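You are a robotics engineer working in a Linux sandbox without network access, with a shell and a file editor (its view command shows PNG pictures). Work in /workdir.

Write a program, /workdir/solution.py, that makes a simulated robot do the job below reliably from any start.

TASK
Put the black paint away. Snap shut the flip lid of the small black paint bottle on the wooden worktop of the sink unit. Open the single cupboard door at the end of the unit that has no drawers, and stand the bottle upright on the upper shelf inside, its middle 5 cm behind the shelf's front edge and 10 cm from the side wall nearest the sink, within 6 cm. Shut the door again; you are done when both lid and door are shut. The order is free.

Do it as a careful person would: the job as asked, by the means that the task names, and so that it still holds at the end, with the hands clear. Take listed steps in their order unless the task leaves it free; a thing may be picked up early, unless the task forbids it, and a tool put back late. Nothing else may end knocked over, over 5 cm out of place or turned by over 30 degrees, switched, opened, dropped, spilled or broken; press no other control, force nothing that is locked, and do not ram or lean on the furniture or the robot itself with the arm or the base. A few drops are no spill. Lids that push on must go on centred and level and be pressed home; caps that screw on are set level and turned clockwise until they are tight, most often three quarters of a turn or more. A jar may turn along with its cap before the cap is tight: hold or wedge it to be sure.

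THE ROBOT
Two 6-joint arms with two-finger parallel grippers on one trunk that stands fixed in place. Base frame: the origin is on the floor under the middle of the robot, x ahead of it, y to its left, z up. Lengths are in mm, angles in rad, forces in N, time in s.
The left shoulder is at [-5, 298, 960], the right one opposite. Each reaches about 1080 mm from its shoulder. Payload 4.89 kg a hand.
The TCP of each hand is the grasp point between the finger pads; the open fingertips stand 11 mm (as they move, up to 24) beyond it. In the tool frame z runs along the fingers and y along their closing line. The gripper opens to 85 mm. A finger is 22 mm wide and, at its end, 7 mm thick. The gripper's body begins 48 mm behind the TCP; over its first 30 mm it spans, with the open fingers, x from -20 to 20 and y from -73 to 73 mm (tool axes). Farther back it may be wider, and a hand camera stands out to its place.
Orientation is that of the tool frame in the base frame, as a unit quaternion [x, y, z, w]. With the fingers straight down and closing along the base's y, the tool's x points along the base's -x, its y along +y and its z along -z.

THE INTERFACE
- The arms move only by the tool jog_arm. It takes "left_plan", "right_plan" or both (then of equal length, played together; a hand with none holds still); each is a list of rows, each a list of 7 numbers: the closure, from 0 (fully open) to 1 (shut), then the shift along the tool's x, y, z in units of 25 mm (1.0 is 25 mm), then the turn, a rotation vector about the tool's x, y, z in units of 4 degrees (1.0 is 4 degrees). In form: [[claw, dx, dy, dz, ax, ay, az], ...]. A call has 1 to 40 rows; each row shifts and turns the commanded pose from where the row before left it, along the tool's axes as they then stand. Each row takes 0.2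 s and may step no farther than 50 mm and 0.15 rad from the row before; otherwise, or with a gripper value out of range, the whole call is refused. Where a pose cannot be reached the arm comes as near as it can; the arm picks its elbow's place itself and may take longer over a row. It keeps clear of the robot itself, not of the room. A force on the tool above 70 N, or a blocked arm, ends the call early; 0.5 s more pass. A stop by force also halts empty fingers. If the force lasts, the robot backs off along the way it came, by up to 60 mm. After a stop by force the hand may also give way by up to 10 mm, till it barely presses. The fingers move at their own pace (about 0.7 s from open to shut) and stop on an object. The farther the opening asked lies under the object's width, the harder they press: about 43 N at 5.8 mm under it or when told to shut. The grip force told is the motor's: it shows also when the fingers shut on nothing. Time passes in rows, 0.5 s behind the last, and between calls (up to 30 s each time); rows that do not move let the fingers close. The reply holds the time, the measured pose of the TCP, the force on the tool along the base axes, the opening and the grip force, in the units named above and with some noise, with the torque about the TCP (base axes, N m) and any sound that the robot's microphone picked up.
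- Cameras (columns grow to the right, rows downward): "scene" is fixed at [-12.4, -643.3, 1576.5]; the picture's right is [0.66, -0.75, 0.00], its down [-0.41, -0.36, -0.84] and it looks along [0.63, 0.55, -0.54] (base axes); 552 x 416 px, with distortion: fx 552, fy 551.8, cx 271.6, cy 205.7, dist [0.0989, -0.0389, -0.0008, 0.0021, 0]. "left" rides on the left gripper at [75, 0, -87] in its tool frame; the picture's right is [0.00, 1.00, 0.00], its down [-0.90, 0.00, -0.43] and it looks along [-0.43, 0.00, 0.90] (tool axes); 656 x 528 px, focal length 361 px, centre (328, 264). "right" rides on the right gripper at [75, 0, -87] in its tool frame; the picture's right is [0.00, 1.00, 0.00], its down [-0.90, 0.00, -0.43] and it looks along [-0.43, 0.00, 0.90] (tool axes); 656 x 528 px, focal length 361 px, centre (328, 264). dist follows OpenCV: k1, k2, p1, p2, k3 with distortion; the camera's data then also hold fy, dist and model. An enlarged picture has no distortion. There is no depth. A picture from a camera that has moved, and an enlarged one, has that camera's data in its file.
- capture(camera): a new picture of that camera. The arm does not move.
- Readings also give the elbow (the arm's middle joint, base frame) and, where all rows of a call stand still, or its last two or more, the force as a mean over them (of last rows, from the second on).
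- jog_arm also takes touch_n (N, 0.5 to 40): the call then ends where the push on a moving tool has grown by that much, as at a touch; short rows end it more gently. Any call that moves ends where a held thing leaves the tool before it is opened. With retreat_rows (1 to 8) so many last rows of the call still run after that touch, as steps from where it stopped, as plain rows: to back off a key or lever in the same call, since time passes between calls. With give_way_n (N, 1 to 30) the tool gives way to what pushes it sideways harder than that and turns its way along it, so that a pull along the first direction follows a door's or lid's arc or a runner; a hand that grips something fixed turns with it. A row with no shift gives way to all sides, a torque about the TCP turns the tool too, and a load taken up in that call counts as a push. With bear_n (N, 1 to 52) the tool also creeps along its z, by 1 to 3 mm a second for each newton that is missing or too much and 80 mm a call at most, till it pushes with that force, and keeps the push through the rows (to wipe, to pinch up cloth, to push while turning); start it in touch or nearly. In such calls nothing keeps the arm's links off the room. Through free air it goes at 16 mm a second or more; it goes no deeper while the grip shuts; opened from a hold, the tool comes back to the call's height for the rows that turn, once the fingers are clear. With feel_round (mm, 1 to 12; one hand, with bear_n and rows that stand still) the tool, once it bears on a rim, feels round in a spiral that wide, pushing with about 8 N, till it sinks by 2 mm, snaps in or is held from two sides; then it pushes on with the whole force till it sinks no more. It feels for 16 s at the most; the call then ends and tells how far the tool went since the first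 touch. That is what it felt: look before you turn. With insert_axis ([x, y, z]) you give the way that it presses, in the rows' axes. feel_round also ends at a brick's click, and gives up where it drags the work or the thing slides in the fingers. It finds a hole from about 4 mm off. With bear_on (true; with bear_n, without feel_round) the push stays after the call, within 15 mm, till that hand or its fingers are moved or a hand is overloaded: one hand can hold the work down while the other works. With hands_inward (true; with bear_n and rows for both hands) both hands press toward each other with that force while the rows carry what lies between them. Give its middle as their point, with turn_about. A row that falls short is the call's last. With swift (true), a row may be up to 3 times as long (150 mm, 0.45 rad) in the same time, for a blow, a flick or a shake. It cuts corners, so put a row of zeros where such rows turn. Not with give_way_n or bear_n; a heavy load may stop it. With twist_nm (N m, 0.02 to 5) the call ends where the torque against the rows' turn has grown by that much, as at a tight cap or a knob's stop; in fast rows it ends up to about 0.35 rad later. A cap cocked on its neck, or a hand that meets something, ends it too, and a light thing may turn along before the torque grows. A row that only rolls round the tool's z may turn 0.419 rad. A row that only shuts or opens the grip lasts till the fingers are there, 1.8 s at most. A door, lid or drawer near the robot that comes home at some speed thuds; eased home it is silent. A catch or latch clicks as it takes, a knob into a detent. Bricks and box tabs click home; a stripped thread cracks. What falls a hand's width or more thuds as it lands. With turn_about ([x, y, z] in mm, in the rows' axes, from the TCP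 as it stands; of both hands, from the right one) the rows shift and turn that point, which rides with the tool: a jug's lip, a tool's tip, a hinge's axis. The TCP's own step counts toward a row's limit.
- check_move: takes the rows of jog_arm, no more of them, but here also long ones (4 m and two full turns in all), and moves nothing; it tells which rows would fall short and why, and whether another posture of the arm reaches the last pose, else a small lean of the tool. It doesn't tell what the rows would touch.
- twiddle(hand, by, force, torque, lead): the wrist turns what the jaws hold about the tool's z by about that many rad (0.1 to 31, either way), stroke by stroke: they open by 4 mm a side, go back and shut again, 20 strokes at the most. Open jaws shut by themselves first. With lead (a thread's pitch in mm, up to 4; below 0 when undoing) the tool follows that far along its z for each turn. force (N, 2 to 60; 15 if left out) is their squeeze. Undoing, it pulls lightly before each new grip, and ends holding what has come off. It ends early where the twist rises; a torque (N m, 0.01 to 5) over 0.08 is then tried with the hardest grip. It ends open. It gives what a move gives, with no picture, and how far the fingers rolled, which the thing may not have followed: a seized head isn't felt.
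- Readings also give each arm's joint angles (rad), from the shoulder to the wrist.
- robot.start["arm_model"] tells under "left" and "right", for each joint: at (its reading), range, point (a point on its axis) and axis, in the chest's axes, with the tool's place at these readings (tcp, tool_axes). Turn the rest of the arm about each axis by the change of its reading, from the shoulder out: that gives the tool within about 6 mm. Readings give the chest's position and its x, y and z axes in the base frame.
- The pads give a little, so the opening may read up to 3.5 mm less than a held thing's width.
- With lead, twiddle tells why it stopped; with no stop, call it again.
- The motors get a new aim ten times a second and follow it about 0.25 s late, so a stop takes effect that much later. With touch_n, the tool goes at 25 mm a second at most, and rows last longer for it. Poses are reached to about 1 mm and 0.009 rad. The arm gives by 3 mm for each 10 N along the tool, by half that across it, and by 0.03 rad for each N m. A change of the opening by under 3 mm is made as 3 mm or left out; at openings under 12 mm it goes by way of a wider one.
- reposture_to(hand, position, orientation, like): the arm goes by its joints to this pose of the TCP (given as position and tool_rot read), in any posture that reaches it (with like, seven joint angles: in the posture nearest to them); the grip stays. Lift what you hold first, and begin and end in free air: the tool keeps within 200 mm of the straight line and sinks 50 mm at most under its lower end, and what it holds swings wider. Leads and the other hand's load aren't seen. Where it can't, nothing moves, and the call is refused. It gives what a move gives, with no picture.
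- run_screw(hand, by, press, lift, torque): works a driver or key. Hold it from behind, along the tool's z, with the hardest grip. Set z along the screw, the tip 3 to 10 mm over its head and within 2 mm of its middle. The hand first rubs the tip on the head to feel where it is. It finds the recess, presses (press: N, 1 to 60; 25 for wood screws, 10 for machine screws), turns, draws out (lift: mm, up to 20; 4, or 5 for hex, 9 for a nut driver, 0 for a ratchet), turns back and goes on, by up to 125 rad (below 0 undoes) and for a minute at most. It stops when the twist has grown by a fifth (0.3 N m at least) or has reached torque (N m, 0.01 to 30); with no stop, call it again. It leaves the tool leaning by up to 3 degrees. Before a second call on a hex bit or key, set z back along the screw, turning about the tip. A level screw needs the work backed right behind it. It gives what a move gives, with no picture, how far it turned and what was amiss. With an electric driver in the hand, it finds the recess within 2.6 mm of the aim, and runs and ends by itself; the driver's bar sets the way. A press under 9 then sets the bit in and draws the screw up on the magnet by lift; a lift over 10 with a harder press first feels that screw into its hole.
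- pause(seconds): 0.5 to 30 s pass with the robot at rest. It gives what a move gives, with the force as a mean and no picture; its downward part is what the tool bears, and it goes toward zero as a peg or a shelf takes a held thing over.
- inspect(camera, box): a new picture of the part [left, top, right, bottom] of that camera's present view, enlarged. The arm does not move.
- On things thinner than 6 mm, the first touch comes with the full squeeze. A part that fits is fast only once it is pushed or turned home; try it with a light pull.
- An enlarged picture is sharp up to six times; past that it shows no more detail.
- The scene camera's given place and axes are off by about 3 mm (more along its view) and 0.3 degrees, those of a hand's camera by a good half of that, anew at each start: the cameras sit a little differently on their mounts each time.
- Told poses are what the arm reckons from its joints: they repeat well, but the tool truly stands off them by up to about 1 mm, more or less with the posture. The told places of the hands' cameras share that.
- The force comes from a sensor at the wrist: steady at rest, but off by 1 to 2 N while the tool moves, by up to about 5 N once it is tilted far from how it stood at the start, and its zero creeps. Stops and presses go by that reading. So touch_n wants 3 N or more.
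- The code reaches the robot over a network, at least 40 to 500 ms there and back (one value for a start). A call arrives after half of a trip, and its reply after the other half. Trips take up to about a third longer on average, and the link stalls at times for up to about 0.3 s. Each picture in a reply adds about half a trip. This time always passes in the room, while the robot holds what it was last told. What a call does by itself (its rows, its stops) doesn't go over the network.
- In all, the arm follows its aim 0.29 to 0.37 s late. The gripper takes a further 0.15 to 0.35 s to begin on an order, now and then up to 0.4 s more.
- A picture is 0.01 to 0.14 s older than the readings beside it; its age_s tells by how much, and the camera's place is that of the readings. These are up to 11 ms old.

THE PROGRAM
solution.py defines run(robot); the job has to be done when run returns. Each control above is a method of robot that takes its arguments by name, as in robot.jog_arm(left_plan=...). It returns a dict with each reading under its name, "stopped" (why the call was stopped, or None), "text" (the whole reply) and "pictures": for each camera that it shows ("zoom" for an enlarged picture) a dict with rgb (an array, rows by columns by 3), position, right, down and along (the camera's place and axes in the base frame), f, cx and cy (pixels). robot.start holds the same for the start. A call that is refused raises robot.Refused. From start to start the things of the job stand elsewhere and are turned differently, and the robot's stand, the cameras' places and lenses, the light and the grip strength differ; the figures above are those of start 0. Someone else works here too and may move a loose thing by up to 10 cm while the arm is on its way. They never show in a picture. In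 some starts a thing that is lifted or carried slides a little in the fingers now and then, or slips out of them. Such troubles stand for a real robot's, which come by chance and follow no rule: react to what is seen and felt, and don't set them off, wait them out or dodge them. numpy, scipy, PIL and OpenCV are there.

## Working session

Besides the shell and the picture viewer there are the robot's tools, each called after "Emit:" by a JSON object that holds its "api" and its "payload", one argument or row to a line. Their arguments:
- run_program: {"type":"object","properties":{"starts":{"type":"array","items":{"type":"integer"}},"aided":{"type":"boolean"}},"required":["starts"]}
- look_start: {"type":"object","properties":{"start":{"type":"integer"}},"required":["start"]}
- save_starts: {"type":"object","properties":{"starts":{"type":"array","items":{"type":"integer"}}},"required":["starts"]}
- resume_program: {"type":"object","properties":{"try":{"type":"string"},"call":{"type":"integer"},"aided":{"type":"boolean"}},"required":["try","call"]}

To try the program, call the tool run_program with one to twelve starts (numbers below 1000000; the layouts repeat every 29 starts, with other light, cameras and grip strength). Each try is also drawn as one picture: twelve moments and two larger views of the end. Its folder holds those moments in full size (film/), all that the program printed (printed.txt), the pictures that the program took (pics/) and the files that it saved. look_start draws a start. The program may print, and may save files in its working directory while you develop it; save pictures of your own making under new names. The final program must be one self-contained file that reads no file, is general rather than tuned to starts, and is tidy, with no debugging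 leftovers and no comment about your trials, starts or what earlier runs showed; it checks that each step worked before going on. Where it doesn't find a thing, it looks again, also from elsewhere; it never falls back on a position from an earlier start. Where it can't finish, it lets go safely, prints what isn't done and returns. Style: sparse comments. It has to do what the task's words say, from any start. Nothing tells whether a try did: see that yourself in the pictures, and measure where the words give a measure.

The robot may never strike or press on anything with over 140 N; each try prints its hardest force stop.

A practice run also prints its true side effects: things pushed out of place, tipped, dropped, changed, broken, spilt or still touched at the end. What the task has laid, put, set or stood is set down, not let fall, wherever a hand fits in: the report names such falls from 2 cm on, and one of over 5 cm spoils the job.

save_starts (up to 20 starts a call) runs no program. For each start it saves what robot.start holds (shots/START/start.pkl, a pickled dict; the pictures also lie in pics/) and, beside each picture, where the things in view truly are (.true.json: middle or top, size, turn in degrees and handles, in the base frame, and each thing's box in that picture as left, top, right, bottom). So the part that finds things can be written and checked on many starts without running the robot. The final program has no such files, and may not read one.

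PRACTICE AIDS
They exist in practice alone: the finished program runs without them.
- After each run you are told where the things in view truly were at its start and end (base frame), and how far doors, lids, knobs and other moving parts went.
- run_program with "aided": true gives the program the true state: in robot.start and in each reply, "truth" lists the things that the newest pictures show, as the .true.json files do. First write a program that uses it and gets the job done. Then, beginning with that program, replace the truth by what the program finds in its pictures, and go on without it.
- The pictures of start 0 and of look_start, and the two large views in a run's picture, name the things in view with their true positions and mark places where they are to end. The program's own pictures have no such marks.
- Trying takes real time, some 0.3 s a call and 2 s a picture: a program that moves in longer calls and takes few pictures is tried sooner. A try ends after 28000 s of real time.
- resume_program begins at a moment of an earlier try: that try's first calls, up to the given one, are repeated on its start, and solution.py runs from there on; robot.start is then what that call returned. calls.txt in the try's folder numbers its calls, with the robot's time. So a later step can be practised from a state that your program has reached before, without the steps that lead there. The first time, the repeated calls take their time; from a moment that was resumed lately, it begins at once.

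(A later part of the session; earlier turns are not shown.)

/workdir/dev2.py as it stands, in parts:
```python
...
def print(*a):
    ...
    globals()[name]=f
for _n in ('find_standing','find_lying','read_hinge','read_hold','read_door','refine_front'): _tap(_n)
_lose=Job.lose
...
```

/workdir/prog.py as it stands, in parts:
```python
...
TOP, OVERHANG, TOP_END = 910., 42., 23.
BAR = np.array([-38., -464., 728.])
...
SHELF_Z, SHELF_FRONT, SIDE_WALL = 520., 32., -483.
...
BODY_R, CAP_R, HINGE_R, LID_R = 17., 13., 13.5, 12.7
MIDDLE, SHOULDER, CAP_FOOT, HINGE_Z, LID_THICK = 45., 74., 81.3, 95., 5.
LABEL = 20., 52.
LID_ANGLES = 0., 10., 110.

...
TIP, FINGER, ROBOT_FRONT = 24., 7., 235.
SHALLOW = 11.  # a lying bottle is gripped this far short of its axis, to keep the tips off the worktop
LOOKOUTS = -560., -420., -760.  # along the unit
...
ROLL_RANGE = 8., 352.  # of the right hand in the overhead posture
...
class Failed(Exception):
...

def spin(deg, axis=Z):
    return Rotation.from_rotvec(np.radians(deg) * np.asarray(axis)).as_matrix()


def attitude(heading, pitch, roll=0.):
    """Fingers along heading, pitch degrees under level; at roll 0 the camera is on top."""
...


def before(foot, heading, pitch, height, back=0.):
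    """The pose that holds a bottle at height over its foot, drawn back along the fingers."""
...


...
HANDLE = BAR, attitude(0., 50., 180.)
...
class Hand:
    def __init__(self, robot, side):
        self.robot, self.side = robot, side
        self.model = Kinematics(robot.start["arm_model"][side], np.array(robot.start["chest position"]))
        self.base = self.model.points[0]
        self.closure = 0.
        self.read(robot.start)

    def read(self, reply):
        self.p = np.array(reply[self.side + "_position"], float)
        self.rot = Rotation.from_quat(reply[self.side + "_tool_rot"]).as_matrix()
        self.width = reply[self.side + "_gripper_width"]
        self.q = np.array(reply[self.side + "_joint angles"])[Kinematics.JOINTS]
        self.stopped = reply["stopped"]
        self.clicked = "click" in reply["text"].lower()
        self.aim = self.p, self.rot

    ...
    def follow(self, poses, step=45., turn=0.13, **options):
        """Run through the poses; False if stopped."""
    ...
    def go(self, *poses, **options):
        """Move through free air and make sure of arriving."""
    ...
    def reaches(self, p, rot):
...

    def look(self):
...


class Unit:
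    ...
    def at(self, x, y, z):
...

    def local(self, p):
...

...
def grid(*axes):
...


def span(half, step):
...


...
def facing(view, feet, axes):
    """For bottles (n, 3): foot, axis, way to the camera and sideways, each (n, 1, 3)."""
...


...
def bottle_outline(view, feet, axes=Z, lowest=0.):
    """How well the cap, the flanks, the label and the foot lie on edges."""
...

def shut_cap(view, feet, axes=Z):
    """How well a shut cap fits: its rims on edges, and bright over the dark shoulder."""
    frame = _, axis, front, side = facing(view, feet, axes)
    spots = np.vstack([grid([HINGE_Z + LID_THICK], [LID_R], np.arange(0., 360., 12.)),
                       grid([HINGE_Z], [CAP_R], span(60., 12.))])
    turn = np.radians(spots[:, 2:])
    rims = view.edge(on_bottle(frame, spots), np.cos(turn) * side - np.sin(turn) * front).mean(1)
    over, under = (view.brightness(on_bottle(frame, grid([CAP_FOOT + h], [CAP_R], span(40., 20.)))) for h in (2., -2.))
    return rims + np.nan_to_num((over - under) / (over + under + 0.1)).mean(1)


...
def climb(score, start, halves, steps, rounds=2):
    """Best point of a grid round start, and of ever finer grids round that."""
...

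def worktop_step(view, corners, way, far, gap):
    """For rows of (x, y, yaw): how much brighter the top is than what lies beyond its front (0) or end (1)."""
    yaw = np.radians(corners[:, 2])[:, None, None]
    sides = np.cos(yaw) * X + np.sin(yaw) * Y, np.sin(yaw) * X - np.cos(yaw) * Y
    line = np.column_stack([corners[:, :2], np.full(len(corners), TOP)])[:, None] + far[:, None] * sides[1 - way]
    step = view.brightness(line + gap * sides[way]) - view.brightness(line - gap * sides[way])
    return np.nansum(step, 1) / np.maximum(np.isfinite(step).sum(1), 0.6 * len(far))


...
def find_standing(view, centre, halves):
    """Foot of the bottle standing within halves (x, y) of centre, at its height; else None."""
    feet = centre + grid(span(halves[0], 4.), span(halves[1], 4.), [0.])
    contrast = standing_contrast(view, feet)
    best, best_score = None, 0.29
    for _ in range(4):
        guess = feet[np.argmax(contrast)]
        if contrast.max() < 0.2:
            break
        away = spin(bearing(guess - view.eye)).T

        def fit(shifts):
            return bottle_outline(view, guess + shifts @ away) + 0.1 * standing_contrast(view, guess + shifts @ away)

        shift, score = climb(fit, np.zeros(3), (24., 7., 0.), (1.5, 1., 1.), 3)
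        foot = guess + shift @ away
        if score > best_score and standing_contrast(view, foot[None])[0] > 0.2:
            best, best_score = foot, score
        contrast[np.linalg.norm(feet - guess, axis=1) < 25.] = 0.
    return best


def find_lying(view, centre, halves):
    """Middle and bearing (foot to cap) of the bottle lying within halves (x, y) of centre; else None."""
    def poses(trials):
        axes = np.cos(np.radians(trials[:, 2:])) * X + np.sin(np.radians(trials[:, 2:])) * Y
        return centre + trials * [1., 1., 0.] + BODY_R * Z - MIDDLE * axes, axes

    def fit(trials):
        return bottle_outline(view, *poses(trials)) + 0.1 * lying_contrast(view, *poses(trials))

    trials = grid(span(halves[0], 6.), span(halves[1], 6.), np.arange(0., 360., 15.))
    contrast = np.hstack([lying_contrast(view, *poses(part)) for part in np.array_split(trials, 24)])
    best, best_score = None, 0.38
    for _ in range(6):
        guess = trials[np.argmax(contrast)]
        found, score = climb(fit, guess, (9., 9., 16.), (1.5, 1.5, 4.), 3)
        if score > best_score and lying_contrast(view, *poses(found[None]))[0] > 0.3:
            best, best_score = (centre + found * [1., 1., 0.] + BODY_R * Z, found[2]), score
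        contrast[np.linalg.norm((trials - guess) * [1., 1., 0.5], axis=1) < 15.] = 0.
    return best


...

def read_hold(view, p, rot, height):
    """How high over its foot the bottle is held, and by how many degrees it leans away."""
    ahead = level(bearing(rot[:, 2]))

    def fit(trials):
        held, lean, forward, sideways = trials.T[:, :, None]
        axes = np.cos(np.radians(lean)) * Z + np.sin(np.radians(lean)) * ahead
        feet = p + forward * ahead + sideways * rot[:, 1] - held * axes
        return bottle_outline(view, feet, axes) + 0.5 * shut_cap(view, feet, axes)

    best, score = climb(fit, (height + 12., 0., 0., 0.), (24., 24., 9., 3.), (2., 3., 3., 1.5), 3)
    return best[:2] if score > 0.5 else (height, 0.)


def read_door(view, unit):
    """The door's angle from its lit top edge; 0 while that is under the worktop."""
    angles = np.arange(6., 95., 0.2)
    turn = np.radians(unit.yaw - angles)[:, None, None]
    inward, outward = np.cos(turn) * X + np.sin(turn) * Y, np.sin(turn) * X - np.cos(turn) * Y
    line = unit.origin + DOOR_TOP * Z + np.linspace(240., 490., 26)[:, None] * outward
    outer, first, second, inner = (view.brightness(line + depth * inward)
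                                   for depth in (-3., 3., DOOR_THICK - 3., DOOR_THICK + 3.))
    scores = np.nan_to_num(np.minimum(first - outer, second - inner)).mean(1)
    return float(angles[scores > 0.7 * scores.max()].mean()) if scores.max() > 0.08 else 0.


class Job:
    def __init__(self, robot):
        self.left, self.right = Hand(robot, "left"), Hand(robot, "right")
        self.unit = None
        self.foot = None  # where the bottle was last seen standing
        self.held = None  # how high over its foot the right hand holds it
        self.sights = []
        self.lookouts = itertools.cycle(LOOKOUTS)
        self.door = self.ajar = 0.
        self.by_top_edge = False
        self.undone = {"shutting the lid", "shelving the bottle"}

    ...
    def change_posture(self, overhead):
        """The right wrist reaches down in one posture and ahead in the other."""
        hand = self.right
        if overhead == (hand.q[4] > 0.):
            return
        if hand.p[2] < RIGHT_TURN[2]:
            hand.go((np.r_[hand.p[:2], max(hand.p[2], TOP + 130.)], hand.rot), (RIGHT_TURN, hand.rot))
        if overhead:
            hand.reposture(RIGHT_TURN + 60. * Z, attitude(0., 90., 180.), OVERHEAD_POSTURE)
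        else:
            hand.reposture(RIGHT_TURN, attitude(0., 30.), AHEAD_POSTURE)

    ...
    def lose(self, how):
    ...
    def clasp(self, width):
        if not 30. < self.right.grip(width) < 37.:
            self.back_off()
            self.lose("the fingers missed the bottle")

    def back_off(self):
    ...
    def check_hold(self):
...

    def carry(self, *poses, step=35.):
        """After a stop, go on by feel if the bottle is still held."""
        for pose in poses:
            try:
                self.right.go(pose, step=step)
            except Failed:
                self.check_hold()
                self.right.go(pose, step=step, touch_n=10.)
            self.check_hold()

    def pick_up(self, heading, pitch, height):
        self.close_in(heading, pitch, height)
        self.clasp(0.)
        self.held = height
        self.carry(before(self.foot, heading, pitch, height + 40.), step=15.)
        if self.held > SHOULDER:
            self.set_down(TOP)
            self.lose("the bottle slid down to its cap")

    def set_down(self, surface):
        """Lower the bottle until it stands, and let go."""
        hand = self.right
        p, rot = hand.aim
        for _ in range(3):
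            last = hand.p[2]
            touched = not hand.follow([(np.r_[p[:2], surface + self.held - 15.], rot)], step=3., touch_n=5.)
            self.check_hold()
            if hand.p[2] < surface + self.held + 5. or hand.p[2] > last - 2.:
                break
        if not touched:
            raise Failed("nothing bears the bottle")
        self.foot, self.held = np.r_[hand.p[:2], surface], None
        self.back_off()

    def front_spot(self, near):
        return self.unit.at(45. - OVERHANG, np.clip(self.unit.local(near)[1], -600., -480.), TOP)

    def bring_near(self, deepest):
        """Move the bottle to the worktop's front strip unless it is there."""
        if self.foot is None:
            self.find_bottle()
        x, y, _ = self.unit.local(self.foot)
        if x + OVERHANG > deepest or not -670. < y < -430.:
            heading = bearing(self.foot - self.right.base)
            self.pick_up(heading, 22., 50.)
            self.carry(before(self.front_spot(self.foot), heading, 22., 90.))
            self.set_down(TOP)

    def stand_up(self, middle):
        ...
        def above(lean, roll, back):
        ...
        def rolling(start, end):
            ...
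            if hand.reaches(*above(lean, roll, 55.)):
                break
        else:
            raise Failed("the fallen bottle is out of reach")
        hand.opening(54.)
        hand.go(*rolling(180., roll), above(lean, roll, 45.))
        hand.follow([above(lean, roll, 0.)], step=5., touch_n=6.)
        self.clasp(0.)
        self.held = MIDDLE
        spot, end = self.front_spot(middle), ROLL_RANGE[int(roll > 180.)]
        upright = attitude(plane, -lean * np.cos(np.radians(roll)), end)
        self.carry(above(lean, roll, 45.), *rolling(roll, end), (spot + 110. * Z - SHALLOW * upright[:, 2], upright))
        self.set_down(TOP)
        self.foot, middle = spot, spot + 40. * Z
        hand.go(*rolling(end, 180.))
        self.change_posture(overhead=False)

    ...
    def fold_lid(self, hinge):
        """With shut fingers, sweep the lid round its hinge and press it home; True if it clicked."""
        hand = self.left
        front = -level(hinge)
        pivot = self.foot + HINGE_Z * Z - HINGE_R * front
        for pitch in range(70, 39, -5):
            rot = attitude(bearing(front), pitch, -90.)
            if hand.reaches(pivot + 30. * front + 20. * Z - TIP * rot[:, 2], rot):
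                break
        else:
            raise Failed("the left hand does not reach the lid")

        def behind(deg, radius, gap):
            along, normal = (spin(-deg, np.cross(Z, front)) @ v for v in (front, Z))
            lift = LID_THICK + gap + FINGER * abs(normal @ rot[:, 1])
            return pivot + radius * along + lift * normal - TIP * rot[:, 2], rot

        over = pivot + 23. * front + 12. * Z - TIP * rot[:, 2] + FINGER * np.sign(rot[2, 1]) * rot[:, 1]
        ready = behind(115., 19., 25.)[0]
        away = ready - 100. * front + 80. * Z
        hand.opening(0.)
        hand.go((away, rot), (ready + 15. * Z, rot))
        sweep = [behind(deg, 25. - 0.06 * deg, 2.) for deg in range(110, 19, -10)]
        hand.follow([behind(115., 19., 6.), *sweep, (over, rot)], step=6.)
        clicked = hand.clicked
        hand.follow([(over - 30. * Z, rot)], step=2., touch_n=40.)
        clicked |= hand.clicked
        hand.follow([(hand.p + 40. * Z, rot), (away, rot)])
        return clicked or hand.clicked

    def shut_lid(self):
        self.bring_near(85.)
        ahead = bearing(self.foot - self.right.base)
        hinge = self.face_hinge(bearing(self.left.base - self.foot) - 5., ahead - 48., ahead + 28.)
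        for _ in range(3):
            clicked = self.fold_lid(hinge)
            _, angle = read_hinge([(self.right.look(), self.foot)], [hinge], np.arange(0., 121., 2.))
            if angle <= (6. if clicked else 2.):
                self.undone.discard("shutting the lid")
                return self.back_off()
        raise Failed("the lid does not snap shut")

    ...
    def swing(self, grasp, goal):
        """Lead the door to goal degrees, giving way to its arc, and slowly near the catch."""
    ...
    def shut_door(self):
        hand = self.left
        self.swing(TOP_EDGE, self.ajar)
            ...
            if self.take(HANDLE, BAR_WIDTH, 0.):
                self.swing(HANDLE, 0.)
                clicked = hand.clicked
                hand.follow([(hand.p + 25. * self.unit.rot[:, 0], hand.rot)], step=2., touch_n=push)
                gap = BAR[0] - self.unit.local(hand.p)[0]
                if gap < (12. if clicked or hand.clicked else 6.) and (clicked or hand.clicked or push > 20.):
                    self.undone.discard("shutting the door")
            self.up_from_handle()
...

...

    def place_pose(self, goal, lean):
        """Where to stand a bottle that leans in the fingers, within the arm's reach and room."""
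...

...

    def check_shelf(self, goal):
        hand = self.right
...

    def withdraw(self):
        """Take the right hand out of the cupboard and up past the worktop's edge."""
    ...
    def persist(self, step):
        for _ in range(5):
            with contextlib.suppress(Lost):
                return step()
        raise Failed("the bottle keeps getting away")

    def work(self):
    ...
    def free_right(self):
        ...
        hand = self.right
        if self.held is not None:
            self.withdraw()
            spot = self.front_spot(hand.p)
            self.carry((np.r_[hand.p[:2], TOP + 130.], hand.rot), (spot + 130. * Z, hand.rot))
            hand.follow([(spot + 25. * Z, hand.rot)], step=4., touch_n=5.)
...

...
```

```bash
cd /workdir && cp prog.py prog_019.py && python - <<'E'
s=open('prog.py').read()
def rep(a,b):
    global s
    assert s.count(a)==1,(s.count(a),a)
    s=s.replace(a,b)
rep("LID_ANGLES = 0., 10., 110.","LID_ANGLES = 0., 10., 95., 110.")
rep('''SHALLOW = 11.''','''LEAN = 8.  # degrees off upright at which the bottle may still be let go
SHALLOW = 11.''')
rep('''def spin(deg, axis=Z):''','''def pitch_of(rot):
    return float(np.degrees(np.arcsin(-rot[2, 2])))


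def spin(deg, axis=Z):''')
rep('''def shut_cap(view, feet, axes=Z):
    """How well a shut cap fits: its rims on edges, and bright over the dark shoulder."""
    frame = _, axis, front, side = facing(view, feet, axes)
    spots = np.vstack([grid([HINGE_Z + LID_THICK], [LID_R], np.arange(0., 360., 12.)),
                       grid([HINGE_Z], [CAP_R], span(60., 12.))])
''','''def cap_outline(view, feet, axes, top):
    """How well a cap that ends at the height top fits: its rims on edges, and bright over the dark shoulder."""
    frame = _, _, front, side = facing(view, feet, axes)
    spots = np.vstack([grid([top], [LID_R], np.arange(0., 360., 12.)), grid([HINGE_Z], [CAP_R], span(60., 12.))])
''')
rep('''def worktop_step(''','''def peaks(trials, scores, apart, count):
    """The best trials, no two of them nearer than apart."""
    while count and len(trials):
        best = trials[np.argmax(scores)]
        yield best
        others = np.linalg.norm((trials - best) / apart, axis=1) >= 1.
        trials, scores, count = trials[others], scores[others], count - 1


def worktop_step(''')
rep('''    for _ in range(4):
        guess = feet[np.argmax(contrast)]
        if contrast.max() < 0.2:
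            break
        away =''','''    for guess in peaks(feet[contrast > 0.2], contrast[contrast > 0.2], 25., 4):
        away =''')
rep('''        contrast[np.linalg.norm(feet - guess, axis=1) < 25.] = 0.
''','')
rep('''    for _ in range(6):
        guess = trials[np.argmax(contrast)]
        found,''','''    for guess in peaks(trials, contrast, (15., 15., 30.), 6):
        found,''')
rep('''        contrast[np.linalg.norm((trials - guess) * [1., 1., 0.5], axis=1) < 15.] = 0.
''','')
a=s.index('def read_hold('); b=s.index('def read_door(')
s=s[:a]+'''def read_hold(view, p, rot, top, known):
    """How high over its foot the bottle is held, and the pitch that has it upright; as known if unclear."""
    def fit(trials):
        held, upright, forward, sideways = trials.T[:, :, None]
        axes = np.cos(np.radians(upright)) * rot[:, 0] - np.sin(np.radians(upright)) * rot[:, 2]
        feet = p + forward * rot[:, 2] + sideways * rot[:, 1] - held * axes
        doubt = np.minimum(0.01 * np.linalg.norm(trials[:, :2] - known, axis=1), 0.1)
        return bottle_outline(view, feet, axes, 10.) + 0.5 * cap_outline(view, feet, axes, top) - doubt

    trials = grid(np.arange(32., 90., 2.), np.arange(-36., 55., 3.), span(15., 3.), span(1.5, 1.5))
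    best, best_score = known, 0.68
    for guess in peaks(trials, fit(trials), (6., 8., np.inf, np.inf), 6):
        found, score = climb(fit, guess, (3., 4.5, 3., 1.5), (1., 1.5, 1., 0.75))
        if score > best_score:
            best, best_score = found[:2], score
    return best


'''+s[b:]
rep('''        self.sights = []
        self.lookouts''','''        self.upright = 0.  # the right hand's pitch that has it upright
        self.sights = []
        self.lookouts''')
rep('''    def carry(self, *poses, step=35.):''','''    def review_hold(self):
        hand = self.right
        top = HINGE_Z if "shutting the lid" in self.undone else HINGE_Z + LID_THICK
        self.held, self.upright = read_hold(hand.look(), hand.p, hand.rot, top, (self.held, self.upright))

    def carry(self, *poses, step=35.):''')
rep('''        self.held = height
        self.carry(before(self.foot, heading, pitch, height + 40.), step=15.)
        if self.held > SHOULDER:
            self.set_down(TOP)
''','''        self.held, self.upright = height, pitch
        self.carry(before(self.foot, heading, pitch, height + 40.), step=15.)
        if self.held > SHOULDER:
            self.set_down()
''')
a=s.index('    def set_down('); b=s.index('    def front_spot(')
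s=s[:a]+'''    def lower(self, surface):
        """Let the bottle down until it is borne; gives the change of pitch that would have it upright."""
        hand = self.right
        p, rot = hand.aim
        for _ in range(3):
            last = hand.p[2]
            touched = not hand.follow([(np.r_[p[:2], surface + 20.], rot)], step=3., touch_n=5.)
            self.check_hold()
            if hand.p[2] < surface + self.held + 5. or hand.p[2] > last - 2.:
                break
        if not touched:
            raise Failed("nothing bears the bottle")
        self.review_hold()
        return self.upright - pitch_of(hand.rot)

    def release(self, surface):
        self.foot, self.held = np.r_[self.right.p[:2], surface], None
        self.back_off()

    def set_down(self):
        """Stand the bottle on the worktop, upright however it has turned in the fingers."""
        hand = self.right
        tilt = self.lower(TOP)
        raised, tilted = hand.p + 20. * Z, hand.rot @ spin(-tilt, Y)
        if LEAN < abs(tilt) < 45. and hand.reaches(raised, tilted):
            self.carry((raised, hand.rot), (raised, tilted))
            self.lower(TOP)
        self.release(TOP)

    def take_back(self):
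        """Bring the held bottle to the worktop's front strip from wherever it is."""
        hand = self.right
        self.carry((hand.p + 20. * Z, hand.rot))
        self.withdraw()
        self.carry(*((np.r_[p[:2], TOP + 130.], hand.rot) for p in (hand.p, self.front_spot(hand.p))))
        self.set_down()

'''+s[b:]
rep('''            self.carry(before(self.front_spot(self.foot), heading, 22., 90.))
            self.set_down(TOP)''','''            self.carry(before(self.front_spot(self.foot), heading, 22., 90.))
            self.set_down()''')
rep('''        self.held = MIDDLE
        spot, end = self.front_spot(middle), ROLL_RANGE[int(roll > 180.)]
        upright = attitude(plane, -lean * np.cos(np.radians(roll)), end)
        self.carry(above(lean, roll, 45.), *rolling(roll, end), (spot + 110. * Z - SHALLOW * upright[:, 2], upright))
        self.set_down(TOP)
''','''        self.held, self.upright = MIDDLE, -lean * np.cos(np.radians(roll))
        spot, end = self.front_spot(middle), ROLL_RANGE[int(roll > 180.)]
        tipped = attitude(plane, self.upright, end)
        self.carry(above(lean, roll, 45.), *rolling(roll, end), (spot + 110. * Z - SHALLOW * tipped[:, 2], tipped))
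        self.set_down()
''')
rep('''        hand.follow([(over - 30. * Z, rot)], step=2., touch_n=40.)
        clicked |= hand.clicked
        hand.follow([(hand.p + 40. * Z, rot), (away, rot)])
        return clicked or hand.clicked
''','''        press, depth = (over - 30. * Z, rot), 30.
        while hand.follow([press], step=2., touch_n=40.) and not (clicked or hand.clicked) and depth < 50.:
            press, depth = (hand.p - 8. * Z, hand.rot), depth + 8.
        clicked |= hand.clicked
        hand.follow([(hand.p + (depth + 10.) * Z, rot), (away + (depth - 10.) * Z, rot)])
        return clicked or hand.clicked
''')
rep('''        for _ in range(3):
            clicked = self.fold_lid(hinge)''','''        for _ in range(2):
            clicked = self.fold_lid(hinge)''')
rep('''        raise Failed("the lid does not snap shut")''','''        self.back_off()
        self.lose("the lid does not snap shut")''')
a=s.index('    def place_pose('); b=s.index('    def check_shelf(')
s=s[:a]+'''    def place_pose(self, goal):
        """Spot, heading and pitch to stand the bottle as it sits in the fingers; None if the arm cannot."""
        pitch = 3. if abs(self.upright - 3.) < 5. else np.clip(self.upright, -15., 15.)
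        if abs(pitch - self.upright) > LEAN - 2.:
            return None
        nearer = max(0., 2.2 * (pitch - 10.5))
        for dx, dy in ((0., 0.), (8., 5.), (12., 15.), (16., 26.), (22., 34.)):
            spot = goal - self.unit.rot @ [max(dx, nearer), dy, 0.]
            for heading in self.unit.yaw + np.array([12., 20.]):
                if all(self.right.reaches(*before(spot, heading, pitch, up)) for up in (40., 100.)):
                    return spot, heading, pitch
        return None

    def stand_on_shelf(self, goal):
        self.review_hold()
        for _ in range(2):
            place = self.place_pose(goal)
            if place is None:
                break
            self.carry(before(*place, self.held + 35.), step=25.)
            if abs(self.lower(SHELF_Z)) < LEAN:
                return self.release(SHELF_Z)
        self.take_back()
        self.lose("the hand cannot stand the bottle upright on the shelf")

    def shelve(self):
        hand, unit = self.right, self.unit
        goal = unit.at(SHELF_FRONT + 50., SIDE_WALL + 100., SHELF_Z)
        self.bring_near(62.)
        self.pick_up(unit.yaw + 10., 3., 42.)
        _, y, z = unit.local(hand.p)
        try:
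            self.carry((unit.at(-125., y, z), hand.aim[1]), before(goal, unit.yaw + 12., 3., 90., 205.))
            self.stand_on_shelf(goal)
        except Lost:
            if unit.local(hand.p)[0] < SHELF_FRONT:
                self.withdraw()
                raise
            self.back_off()
        self.check_shelf(goal)
        self.withdraw()

'''+s[b:]
rep('''        for _ in range(5):
            with contextlib.suppress(Lost):
                return step()
        raise Failed("the bottle keeps getting away")
''','''        for _ in range(4):
            with contextlib.suppress(Lost):
                return step()
        return step()
''')
rep('''        hand = self.right
        if self.held is not None:
            self.withdraw()
            spot = self.front_spot(hand.p)
            self.carry((np.r_[hand.p[:2], TOP + 130.], hand.rot), (spot + 130. * Z, hand.rot))
            hand.follow([(spot + 25. * Z, hand.rot)], step=4., touch_n=5.)
        if hand.width < 50.:
''','''        if self.held is not None:
            self.take_back()
        if self.right.width < 50.:
''')
open('prog.py','w').write(s)
E
python -c "import prog" && awk 'length>120' prog.py; cat src/scenA.py src/scenB.py
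```

```text
_survey=Job.survey
def _s(self):
    _survey(self)
    rng=np.random.default_rng(int(abs(self.right.robot.start['pictures']['scene']['position'][0])*1000))
    self.find_bottle(); old=self.foot.copy(); x,y,_=self.unit.local(old)
    for _ in range(500):
        d=100*level(rng.uniform(-110,110)); nx,ny=x+d[0],y+d[1]
        if nx<-22: continue
        if nx>22 and ny<-575: continue
        if nx>60 and -585<ny<-480: continue
        break
    print('! stage move to',round(nx),round(ny))
    h=bearing(old-self.right.base)
    self.pick_up(h,22.,50.); self.carry(before(self.unit.at(nx,ny,TOP),h,22.,90.)); self.set_down(TOP)
    self.overlook(-560.); self.foot=old
Job.survey=_s

_open=Job.open_door
def _s(self):
    _open(self)
    rng=np.random.default_rng(int(abs(self.right.robot.start['pictures']['scene']['position'][0])*1000)+SEED)
    hand=self.right; old=self.foot.copy()
    h=bearing(old-hand.base)
    self.pick_up(h,22.,45.)
    d=rng.uniform(-180,180); back=abs(d)>75
    m=self.unit.at(40+55*max(0,-np.cos(np.radians(d))) if back else 0,(-490 if d>0 else -455) if back else rng.uniform(-530,-470),TOP)
    print('! stage topple at',self.unit.local(m).round(),round(d))
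    self.carry(before(m,h,22.,85.)); self.set_down(TOP)
    R=attitude(h,45); hand.opening(0.)
    tip=lambda p:(p-24*R[:,2],R)
    s=m-40*level(d)
    hand.follow([(hand.p+70*Z,R),tip(s+135*Z),tip(s+90*Z)])
    hand.follow([tip(s+90*Z+70*level(d))],step=8.)
    hand.follow([tip(s+160*Z+70*level(d))])
    self.foot=self.held=None
Job.open_door=_s
SEED=0
```

```bash
cd /workdir && python - <<'E'
s=open('prog.py').read()
def rep(a,b):
    global s
    assert s.count(a)==1,(s.count(a),a)
    s=s.replace(a,b)
rep('''        self.closure = 0.
        self.read(robot.start)''','''        self.closure, self.clicks = 0., 0
        self.read(robot.start)''')
rep('''        self.clicked = "click" in reply["text"].lower()''','''        self.clicks += "click" in reply["text"].lower()''')
rep('''        hand.follow([behind(115., 19., 6.), *sweep, (over, rot)], step=6.)
        clicked = hand.clicked
        press, depth = (over - 30. * Z, rot), 30.
        while hand.follow([press], step=2., touch_n=40.) and not (clicked or hand.clicked) and depth < 50.:
            press, depth = (hand.p - 8. * Z, hand.rot), depth + 8.
        clicked |= hand.clicked
        hand.follow([(hand.p + (depth + 10.) * Z, rot), (away + (depth - 10.) * Z, rot)])
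        return clicked or hand.clicked
''','''        hand.clicks = 0
        hand.follow([behind(115., 19., 6.), *sweep, (over, rot)], step=6.)
        press, depth = (over - 30. * Z, rot), 30.  # the arm gives, so depth sets the force
        while hand.follow([press], step=2., touch_n=40.) and not hand.clicks and depth < 50.:
            press, depth = (hand.p - 8. * Z, hand.rot), depth + 8.
        hand.follow([(hand.p + (depth + 10.) * Z, hand.rot)])
        hand.go((away, rot))
        return hand.clicks > 0
''')
rep('''                self.swing(HANDLE, 0.)
                clicked = hand.clicked
                hand.follow([(hand.p + 25. * self.unit.rot[:, 0], hand.rot)], step=2., touch_n=push)
                gap = BAR[0] - self.unit.local(hand.p)[0]
                if gap < (12. if clicked or hand.clicked else 6.) and (clicked or hand.clicked or push > 20.):
''','''                hand.clicks = 0
                self.swing(HANDLE, 0.)
                hand.follow([(hand.p + 25. * self.unit.rot[:, 0], hand.rot)], step=2., touch_n=push)
                gap = BAR[0] - self.unit.local(hand.p)[0]
                if gap < 12. if hand.clicks else gap < 6. and push > 20.:
''')
open('prog.py','w').write(s)
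E
sed -i 's/self.set_down(TOP)/self.set_down()/g' src/scenA.py src/scenB.py
sed -i "s/'read_hold',//" dev2.py && cat >> dev2.py <<'E'
_rh=Job.review_hold
def _r(self):
    _rh(self); print('read_hold',_insp.stack(0)[1].function.replace('_',''),np.array([self.held,pitch_of(self.right.rot)-self.upright]))
Job.review_hold=_r
E
cat > src/scenC.py <<'E'

_pick=Job.pick_up
def _p(self,heading,pitch,height):
    rng=np.random.default_rng(int(abs(self.right.robot.start['pictures']['scene']['position'][0])*1000)+int(pitch))
    seen=self.__dict__.setdefault('seen',set())
    if pitch in seen: return _pick(self,heading,pitch,height)
    seen.add(pitch)
    k=rng.choice([-12,10,14,18,26]) if pitch<10 else rng.choice([-18,-12,14,20]); dh=rng.choice([0,8,16])
    print('! stage lean',pitch,k,dh)
    _pick(self,heading,pitch+k,height+dh)
    self.right.go(before(self.foot,heading,pitch,height+40))
    self.held,self.upright=height,pitch
Job.pick_up=_p
E
cat prog.py dev2.py src/scenC.py > solution.py
```

```text
(no output)
```

Emit:
{"api": "run_program", "payload": {
  "starts": [0,2,3,5,11,12,15,16]
}}

```text
start 0: the program ran to its end; ended at 188 s after 85 calls; force stops 0; side effects: none; picture: runs/022_start0/film.png
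truly, at the start (base frame, mm): black paint flip lid middle [698.0, -223.0, 1016.0], turned to 110.0 degrees (shut 0.0, open 165.0); wash-up unit cupboard door middle [727.0, 158.0, 510.0], turned to 0.0 degrees (shut 0.0, open 94.0); black paint bottle middle [720.0, -223.0, 956.0], turned 90.0 degrees; black paint bottle's cap middle [720.0, -223.0, 999.0], turned 90.0 degrees
truly, at the end (base frame, mm): wash-up unit cupboard door middle [727.0, 158.0, 510.0], turned to 0.0 degrees (shut 0.0, open 94.0)
truly, parts that move: black paint flip lid turns from 0 (shut) to 165 (open) degrees: 110 at the start, -0 to 110 on the way, -0 at the end; wash-up unit cupboard door turns from 0 (shut) to 94 (open) degrees: 0 at the start, 0 to 75 on the way, 0 at the end; left wash-up unit sink cupboard door turns from 0 (shut) to 94 (open) degrees: 0 at the start, 0 to 0 on the way, 0 at the end
! stage lean 3.0 -12 16
Done: lid shut, bottle on the shelf, door shut.

start 2: the program ran to its end; ended at 192 s after 111 calls; force stops 0; side effects: none; picture: runs/022_start2/film.png
truly, at the start (base frame, mm): black paint flip lid middle [782.0, -166.0, 1016.0], turned to 110.0 degrees (shut 0.0, open 165.0); wash-up unit cupboard door middle [777.0, 108.0, 510.0], turned to 0.0 degrees (shut 0.0, open 94.0); black paint bottle middle [798.0, -151.0, 956.0], turned 132.0 degrees; black paint bottle's cap middle [798.0, -151.0, 999.0], turned 132.0 degrees
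truly, at the end (base frame, mm): wash-up unit cupboard door middle [777.0, 108.0, 510.0], turned to 0.0 degrees (shut 0.0, open 94.0)
truly, parts that move: black paint flip lid turns from 0 (shut) to 165 (open) degrees: 110 at the start, -0 to 110 on the way, -0 at the end; wash-up unit cupboard door turns from 0 (shut) to 94 (open) degrees: 0 at the start, 0 to 80 on the way, 0 at the end; left wash-up unit sink cupboard door turns from 0 (shut) to 94 (open) degrees: 0 at the start, 0 to 0 on the way, 0 at the end
! stage lean 22.0 -18 8
! stage lean 3.0 14 16
Done: lid shut, bottle on the shelf, door shut.

start 3: the program ran to its end; ended at 176 s after 88 calls; force stops 0; side effects: none; picture: runs/022_start3/film.png
truly, at the start (base frame, mm): black paint flip lid middle [748.0, -165.0, 1016.0], turned to 110.0 degrees (shut 0.0, open 165.0); wash-up unit cupboard door middle [777.0, 208.0, 510.0], turned to 0.0 degrees (shut 0.0, open 94.0); black paint bottle middle [770.0, -165.0, 956.0], turned 90.0 degrees; black paint bottle's cap middle [770.0, -165.0, 999.0], turned 90.0 degrees
truly, at the end (base frame, mm): wash-up unit cupboard door middle [777.0, 208.0, 510.0], turned to 0.0 degrees (shut 0.0, open 94.0)
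truly, parts that move: black paint flip lid turns from 0 (shut) to 165 (open) degrees: 110 at the start, -0 to 110 on the way, -0 at the end; wash-up unit cupboard door turns from 0 (shut) to 94 (open) degrees: 0 at the start, 0 to 79.7 on the way, 0 at the end; left wash-up unit sink cupboard door turns from 0 (shut) to 94 (open) degrees: 0 at the start, 0 to 0 on the way, 0 at the end
! stage lean 3.0 -12 8
Done: lid shut, bottle on the shelf, door shut.

start 5: the program ran to its end; ended at 159 s after 91 calls; force stops 0; side effects: none; picture: runs/022_start5/film.png
truly, at the start (base frame, mm): black paint flip lid middle [719.0, -72.0, 1016.0], turned to 110.0 degrees (shut 0.0, open 165.0); wash-up unit cupboard door middle [727.0, 158.0, 510.0], turned to 0.0 degrees (shut 0.0, open 94.0); black paint bottle middle [737.0, -61.0, 956.0], turned 121.0 degrees; black paint bottle's cap middle [737.0, -61.0, 999.0], turned 121.0 degrees
truly, at the end (base frame, mm): wash-up unit cupboard door middle [727.0, 158.0, 510.0], turned to -0.0 degrees (shut 0.0, open 94.0)
truly, parts that move: black paint flip lid turns from 0 (shut) to 165 (open) degrees: 110 at the start, -0 to 110 on the way, -0 at the end; wash-up unit cupboard door turns from 0 (shut) to 94 (open) degrees: 0 at the start, 0 to 75.1 on the way, -0 at the end; left wash-up unit sink cupboard door turns from 0 (shut) to 94 (open) degrees: 0 at the start, 0 to 0 on the way, 0 at the end
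! stage lean 3.0 10 0
Done: lid shut, bottle on the shelf, door shut.

start 11: the program ran to its end; ended at 159 s after 94 calls; force stops 0; side effects: none; picture: runs/022_start11/film.png
truly, at the start (base frame, mm): black paint flip lid middle [866.0, -175.0, 1016.0], turned to 110.0 degrees (shut 0.0, open 165.0); wash-up unit cupboard door middle [877.0, 108.0, 510.0], turned to 0.0 degrees (shut 0.0, open 94.0); black paint bottle middle [886.0, -182.0, 956.0], turned 71.0 degrees
truly, at the end (base frame, mm): wash-up unit cupboard door middle [877.0, 108.0, 510.0], turned to -0.0 degrees (shut 0.0, open 94.0)
truly, parts that move: black paint flip lid turns from 0 (shut) to 165 (open) degrees: 110 at the start, -0 to 110 on the way, -0 at the end; wash-up unit cupboard door turns from 0 (shut) to 94 (open) degrees: 0 at the start, 0 to 80.4 on the way, -0 at the end; left wash-up unit sink cupboard door turns from 0 (shut) to 94 (open) degrees: 0 at the start, 0 to 0 on the way, 0 at the end
! stage lean 3.0 -12 0
Done: lid shut, bottle on the shelf, door shut.

start 12: the program ran to its end; ended at 186 s after 110 calls; force stops 0; side effects: none; picture: runs/022_start12/film.png
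truly, at the start (base frame, mm): black paint flip lid middle [726.0, -184.0, 1016.0], turned to 110.0 degrees (shut 0.0, open 165.0); wash-up unit cupboard door middle [727.0, 58.0, 510.0], turned to 0.0 degrees (shut 0.0, open 94.0); black paint bottle middle [748.0, -184.0, 956.0], turned 91.0 degrees; black paint bottle's cap middle [748.0, -184.0, 999.0], turned 91.0 degrees
truly, at the end (base frame, mm): wash-up unit cupboard door middle [727.0, 57.0, 510.0], turned to 0.0 degrees (shut 0.0, open 94.0)
truly, parts that move: black paint flip lid turns from 0 (shut) to 165 (open) degrees: 110 at the start, -0 to 110 on the way, -0 at the end; wash-up unit cupboard door turns from 0 (shut) to 94 (open) degrees: 0 at the start, 0 to 75.7 on the way, 0 at the end; left wash-up unit sink cupboard door turns from 0 (shut) to 94 (open) degrees: 0 at the start, 0 to 0 on the way, 0 at the end
! stage lean 22.0 -12 0
! stage lean 3.0 -12 0
Done: lid shut, bottle on the shelf, door shut.

start 15: the program ran to its end; ended at 204 s after 113 calls; force stops 0; side effects: none; picture: runs/022_start15/film.png
truly, at the start (base frame, mm): black paint flip lid middle [818.0, -74.0, 1016.0], turned to 110.0 degrees (shut 0.0, open 165.0); wash-up unit cupboard door middle [777.0, 158.0, 510.0], turned to 0.0 degrees (shut 0.0, open 94.0); black paint bottle middle [799.0, -64.0, 956.0], turned -117.0 degrees; black paint bottle's cap middle [799.0, -64.0, 999.0], turned -117.0 degrees
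truly, at the end (base frame, mm): wash-up unit cupboard door middle [777.0, 158.0, 510.0], turned to 0.0 degrees (shut 0.0, open 94.0)
truly, parts that move: black paint flip lid turns from 0 (shut) to 165 (open) degrees: 110 at the start, -0 to 110 on the way, -0 at the end; wash-up unit cupboard door turns from 0 (shut) to 94 (open) degrees: 0 at the start, 0 to 79.8 on the way, 0 at the end; left wash-up unit sink cupboard door turns from 0 (shut) to 94 (open) degrees: 0 at the start, 0 to 0 on the way, 0 at the end
! stage lean 22.0 -18 0
! stage lean 3.0 18 0
Done: lid shut, bottle on the shelf, door shut.

start 16: the program ran to its end; ended at 161 s after 81 calls; force stops 0; side effects: none; picture: runs/022_start16/film.png
truly, at the start (base frame, mm): black paint flip lid middle [717.0, -245.0, 1016.0], turned to 110.0 degrees (shut 0.0, open 165.0); wash-up unit cupboard door middle [727.0, 58.0, 510.0], turned to 0.0 degrees (shut 0.0, open 94.0); black paint bottle middle [702.0, -260.0, 956.0], turned -45.0 degrees; black paint bottle's cap middle [702.0, -260.0, 999.0], turned -45.0 degrees
truly, at the end (base frame, mm): wash-up unit cupboard door middle [727.0, 58.0, 510.0], turned to -0.0 degrees (shut 0.0, open 94.0)
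truly, parts that move: black paint flip lid turns from 0 (shut) to 165 (open) degrees: 110 at the start, -0 to 110 on the way, -0 at the end; wash-up unit cupboard door turns from 0 (shut) to 94 (open) degrees: 0 at the start, 0 to 75.9 on the way, -0 at the end; left wash-up unit sink cupboard door turns from 0 (shut) to 94 (open) degrees: 0 at the start, 0 to 0 on the way, 0 at the end
! stage lean 3.0 10 0
Done: lid shut, bottle on the shelf, door shut.
```

```bash
cd /workdir && python rep2.py 022; for s in 2 15 0; do echo == $s; grep -E "stage|read_hold|lower|set_down|stand_on|release" runs/022_start$s/log.txt | cut -c1-150; done; grep -h -E "fold_lid" runs/022_start2/log.txt | cut -c1-150
```

```text
022_start0 hinge [716. 408.] hold ['59/10', '60/-0'] lid ['0'] strokes 2 clk 2 shelf [[-2.0, 1.0]] door [36, 36, 0] reach 0  ['! stage lean 3.0 -12 16']
022_start2 hinge [769. 358.] hold ['58/18', '59/-0', '59/-13', '60/-1'] lid ['0'] strokes 2 clk 2 shelf [[-9.0, 0.0]] door [36, 36, 0] reach 0  ['! stage lean 22.0 -18 8', '! stage lean 3.0 14 16']
022_start3 hinge [768. 456.] hold ['48/11', '48/0'] lid ['0'] strokes 2 clk 2 shelf [[-2.0, 0.0]] door [36, 36, 0] reach 0  ['! stage lean 3.0 -12 8']
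022_start5 hinge [718. 406.] hold ['42/-10', '42/-1'] lid ['0'] strokes 2 clk 2 shelf [[-6.0, -2.0]] door [36, 36, 0] reach 0  ['! stage lean 3.0 10 0']
022_start11 hinge [868. 361.] hold ['46/10', '46/-1'] lid ['0'] strokes 2 clk 2 shelf [[-1.0, 3.0]] door [36, 36, 0] reach 0  ['! stage lean 3.0 -12 0']
022_start12 hinge [718. 311.] hold ['50/13', '50/-0', '44/9', '44/0'] lid ['0'] strokes 2 clk 2 shelf [[-13.0, -5.0]] door [36, 36, 0] reach 0  ['! stage lean 22.0 -12 0', '! stage lean 3.0 -12 0']
022_start15 hinge [769. 408.] hold ['49/18', '48/-0', '40/-17', '40/-6'] lid ['0'] strokes 3 clk 2 shelf [[-3.0, 2.0]] door [36, 36, 0] reach 0  ['! stage lean 22.0 -18 0', '! stage lean 3.0 18 0']
022_start16 hinge [719. 309.] hold ['42/-10', '42/-0'] lid ['2'] strokes 1 clk 2 shelf [[-8.0, 1.0]] door [36, 36, 0] reach 0  ['! stage lean 3.0 10 0']
== 2
    ! stage lean 22.0 -18 8
#58 lower set_down r 101.2 [770.2, -151.1, 970.0] F [-0.7, -1.1, 0.3] w 31.4 30.6 stopped in row 13 (right hand): the force on the tool changed by as 
#60 lower set_down r 103.3 [770.1, -151.1, 970.0] F [-0.9, -1.0, 0.9] w 31.4 31.1 stopped in row 3 (right hand): the force on the tool changed by as m
    read_hold lower [58.5 18.5]
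#63 carry set_down r 106.7 [769.9, -151.3, 989.9] F [-0.9, -1.0, -1.3] w 31.4 30.4  cpu1.3
#64 carry set_down r 108.1 [770.6, -151.1, 990.7] F [-1.6, -0.6, -1.7] w 31.4 31.0 
#65 lower set_down r 110.7 [771.1, -151.0, 968.1] F [-1.1, -0.6, 0.5] w 31.4 30.7 stopped in row 10 (right hand): the force on the tool changed by as 
    read_hold lower [59.  -0.1]
    ! stage lean 3.0 14 16
    read_hold standonshelf [ 59.  -12.8]
#82 carry stand_on_shelf r 135.8 [839.3, -25.6, 613.4] F [-1.0, -0.7, -1.3] w 32.0 28.2  cpu1.3
#83 lower stand_on_shelf r 139.3 [840.3, -25.4, 578.5] F [-0.4, -0.8, 0.6] w 32.0 28.7 stopped in row 15 (right hand): the force on the tool changed b
    read_hold lower [59.5 -0.6]
== 15
    ! stage lean 22.0 -18 0
#64 lower set_down r 117.7 [772.1, -71.7, 961.6] F [-1.5, -3.8, 0.0] w 32.5 34.1 stopped in row 16 (right hand): the force on the tool changed by as m
    read_hold lower [49.  18.3]
#67 carry set_down r 121.0 [771.9, -71.9, 982.0] F [-1.8, -4.2, -1.9] w 32.5 34.7  cpu1.2
#68 carry set_down r 122.4 [771.7, -72.2, 981.1] F [-2.6, -4.8, -2.4] w 32.5 34.8 
#69 lower set_down r 125.1 [771.8, -72.1, 960.0] F [-2.3, -5.3, -0.7] w 32.5 34.1 stopped in row 10 (right hand): the force on the tool changed by as 
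    read_hold lower [48.  -0.3]
    ! stage lean 3.0 18 0
    read_hold standonshelf [ 40.  -17.2]
#85 carry stand_on_shelf r 148.9 [840.4, 25.3, 595.1] F [-2.1, -3.6, -1.6] w 32.0 35.2  cpu1.3
#86 lower stand_on_shelf r 152.2 [841.5, 26.7, 562.5] F [-1.7, -4.1, -0.7] w 32.0 36.1 stopped in row 13 (right hand): the force on the tool changed b
    read_hold lower [40.  -6.1]
== 0
    ! stage lean 3.0 -12 16
    read_hold standonshelf [59. 10.]
#59 carry stand_on_shelf r 125.2 [798.1, 24.9, 613.5] F [-1.1, -1.9, -3.6] w 31.2 42.8  cpu1.3
#60 lower stand_on_shelf r 129.1 [799.4, 25.4, 578.5] F [-0.6, -1.4, -2.4] w 31.2 42.7 stopped in row 15 (right hand): the force on the tool changed b
    read_hold lower [59.5 -0. ]
#22 fold_lid shut_lid l 34.4 [744.0, -116.9, 1042.3] F [1.4, -0.8, -0.5] w 0.0 24.6 
#23 fold_lid shut_lid l 35.4 [744.6, -116.3, 1044.3] F [1.4, -0.6, -0.5] w 0.0 25.1 
#24 fold_lid shut_lid l 39.4 [802.7, -157.4, 1042.2] F [1.5, -0.6, -0.3] w 0.0 25.2 
#25 fold_lid shut_lid l 43.3 [804.2, -157.5, 1030.6] F [0.5, -1.4, 27.3] w 0.0 24.7 heard: click 
#26 fold_lid shut_lid l 44.4 [805.6, -156.9, 1051.5] F [1.4, -0.4, -0.6] w 0.0 25.4 
#27 fold_lid shut_lid l 46.4 [661.4, -61.5, 1110.2] F [1.8, -0.4, -1.2] w 0.0 24.3 
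```

```bash
cd /workdir && sed -i 's/rng.choice(\[-12,10,14,18,26\])/rng.choice([22,28,34])/' src/scenC.py && cat prog.py dev2.py src/scenC.py > solution.py
```

```text
(no output)
```

Emit:
{"api": "run_program", "payload": {
  "starts": [0,3,11,16,5]
}}

```text
start 0: the program ran to its end; ended at 246 s after 113 calls; force stops 0; side effects: none; picture: runs/023_start0/film.png
truly, at the start (base frame, mm): black paint flip lid middle [698.0, -223.0, 1016.0], turned to 110.0 degrees (shut 0.0, open 165.0); wash-up unit cupboard door middle [727.0, 158.0, 510.0], turned to 0.0 degrees (shut 0.0, open 94.0); black paint bottle middle [720.0, -223.0, 956.0], turned 90.0 degrees; black paint bottle's cap middle [720.0, -223.0, 999.0], turned 90.0 degrees
truly, at the end (base frame, mm): wash-up unit cupboard door middle [727.0, 158.0, 510.0], turned to -0.0 degrees (shut 0.0, open 94.0)
truly, parts that move: black paint flip lid turns from 0 (shut) to 165 (open) degrees: 110 at the start, -0 to 110 on the way, -0 at the end; wash-up unit cupboard door turns from 0 (shut) to 94 (open) degrees: 0 at the start, 0 to 74.6 on the way, -0 at the end; left wash-up unit sink cupboard door turns from 0 (shut) to 94 (open) degrees: 0 at the start, 0 to 0 on the way, 0 at the end
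! stage lean 3.0 22 16
! lost: the hand cannot stand the bottle upright on the shelf [ -96.  -620.6 1010.5]
Done: lid shut, bottle on the shelf, door shut.

start 3: the program ran to its end; ended at 220 s after 113 calls; force stops 0; side effects: none; picture: runs/023_start3/film.png
truly, at the start (base frame, mm): black paint flip lid middle [748.0, -165.0, 1016.0], turned to 110.0 degrees (shut 0.0, open 165.0); wash-up unit cupboard door middle [777.0, 208.0, 510.0], turned to 0.0 degrees (shut 0.0, open 94.0); black paint bottle middle [770.0, -165.0, 956.0], turned 90.0 degrees; black paint bottle's cap middle [770.0, -165.0, 999.0], turned 90.0 degrees
truly, at the end (base frame, mm): wash-up unit cupboard door middle [777.0, 208.0, 510.0], turned to 0.0 degrees (shut 0.0, open 94.0)
truly, parts that move: black paint flip lid turns from 0 (shut) to 165 (open) degrees: 110 at the start, -0 to 110 on the way, -0 at the end; wash-up unit cupboard door turns from 0 (shut) to 94 (open) degrees: 0 at the start, 0 to 79.5 on the way, 0 at the end; left wash-up unit sink cupboard door turns from 0 (shut) to 94 (open) degrees: 0 at the start, 0 to 0 on the way, 0 at the end
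! stage lean 3.0 22 8
! lost: the hand cannot stand the bottle upright on the shelf [ -93.6 -621.9 1006.3]
Done: lid shut, bottle on the shelf, door shut.

start 11: the program ran to its end; ended at 197 s after 116 calls; force stops 0; side effects: none; picture: runs/023_start11/film.png
truly, at the start (base frame, mm): black paint flip lid middle [866.0, -175.0, 1016.0], turned to 110.0 degrees (shut 0.0, open 165.0); wash-up unit cupboard door middle [877.0, 108.0, 510.0], turned to 0.0 degrees (shut 0.0, open 94.0); black paint bottle middle [886.0, -182.0, 956.0], turned 71.0 degrees
truly, at the end (base frame, mm): wash-up unit cupboard door middle [877.0, 108.0, 510.0], turned to 0.0 degrees (shut 0.0, open 94.0)
truly, parts that move: black paint flip lid turns from 0 (shut) to 165 (open) degrees: 110 at the start, -0 to 110 on the way, -0 at the end; wash-up unit cupboard door turns from 0 (shut) to 94 (open) degrees: 0 at the start, 0 to 80.1 on the way, 0 at the end; left wash-up unit sink cupboard door turns from 0 (shut) to 94 (open) degrees: 0 at the start, 0 to 0 on the way, 0 at the end
! stage lean 3.0 22 0
! lost: the hand cannot stand the bottle upright on the shelf [ -96.8 -621.2 1004.4]
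Done: lid shut, bottle on the shelf, door shut.

start 16: the program ran to its end; ended at 209 s after 110 calls; force stops 0; side effects: none; picture: runs/023_start16/film.png
truly, at the start (base frame, mm): black paint flip lid middle [717.0, -245.0, 1016.0], turned to 110.0 degrees (shut 0.0, open 165.0); wash-up unit cupboard door middle [727.0, 58.0, 510.0], turned to 0.0 degrees (shut 0.0, open 94.0); black paint bottle middle [702.0, -260.0, 956.0], turned -45.0 degrees; black paint bottle's cap middle [702.0, -260.0, 999.0], turned -45.0 degrees
truly, at the end (base frame, mm): wash-up unit cupboard door middle [727.0, 58.0, 510.0], turned to -0.0 degrees (shut 0.0, open 94.0)
truly, parts that move: black paint flip lid turns from 0 (shut) to 165 (open) degrees: 110 at the start, -0 to 110 on the way, -0 at the end; wash-up unit cupboard door turns from 0 (shut) to 94 (open) degrees: 0 at the start, 0 to 76.1 on the way, -0 at the end; left wash-up unit sink cupboard door turns from 0 (shut) to 94 (open) degrees: 0 at the start, 0 to 0 on the way, 0 at the end
! stage lean 3.0 22 0
! lost: the hand cannot stand the bottle upright on the shelf [ -94.  -619.8  997.8]
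Done: lid shut, bottle on the shelf, door shut.

start 5: the program ran to its end; ended at 201 s after 116 calls; force stops 0; side effects: none; picture: runs/023_start5/film.png
truly, at the start (base frame, mm): black paint flip lid middle [719.0, -72.0, 1016.0], turned to 110.0 degrees (shut 0.0, open 165.0); wash-up unit cupboard door middle [727.0, 158.0, 510.0], turned to 0.0 degrees (shut 0.0, open 94.0); black paint bottle middle [737.0, -61.0, 956.0], turned 121.0 degrees; black paint bottle's cap middle [737.0, -61.0, 999.0], turned 121.0 degrees
truly, at the end (base frame, mm): wash-up unit cupboard door middle [727.0, 158.0, 510.0], turned to 0.0 degrees (shut 0.0, open 94.0)
truly, parts that move: black paint flip lid turns from 0 (shut) to 165 (open) degrees: 110 at the start, -0 to 110 on the way, -0 at the end; wash-up unit cupboard door turns from 0 (shut) to 94 (open) degrees: 0 at the start, 0 to 74.8 on the way, 0 at the end; left wash-up unit sink cupboard door turns from 0 (shut) to 94 (open) degrees: 0 at the start, 0 to 0 on the way, 0 at the end
! stage lean 3.0 22 0
! lost: the hand cannot stand the bottle upright on the shelf [ -94.3 -620.2  997.4]
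Done: lid shut, bottle on the shelf, door shut.
```

```bash
cd /workdir && cat prog.py dev2.py > solution.py && python -c "
import random
random.seed(5)
for k in range(3): print([29*random.randrange(100,34000)+l for l in [(i+12*k)%20 for i in range(12)]])"
```

```text
[488360, 684285, 58002, 887838, 476213, 101447, 300997, 218058, 709493, 894369, 471521, 726548]
[196690, 476773, 27825, 414802, 778608, 534081, 348946, 743057, 306211, 139607, 266628, 848311]
[243691, 254219, 6270, 12999, 400962, 412418, 318111, 319301, 552723, 599008, 380900, 392095]
```

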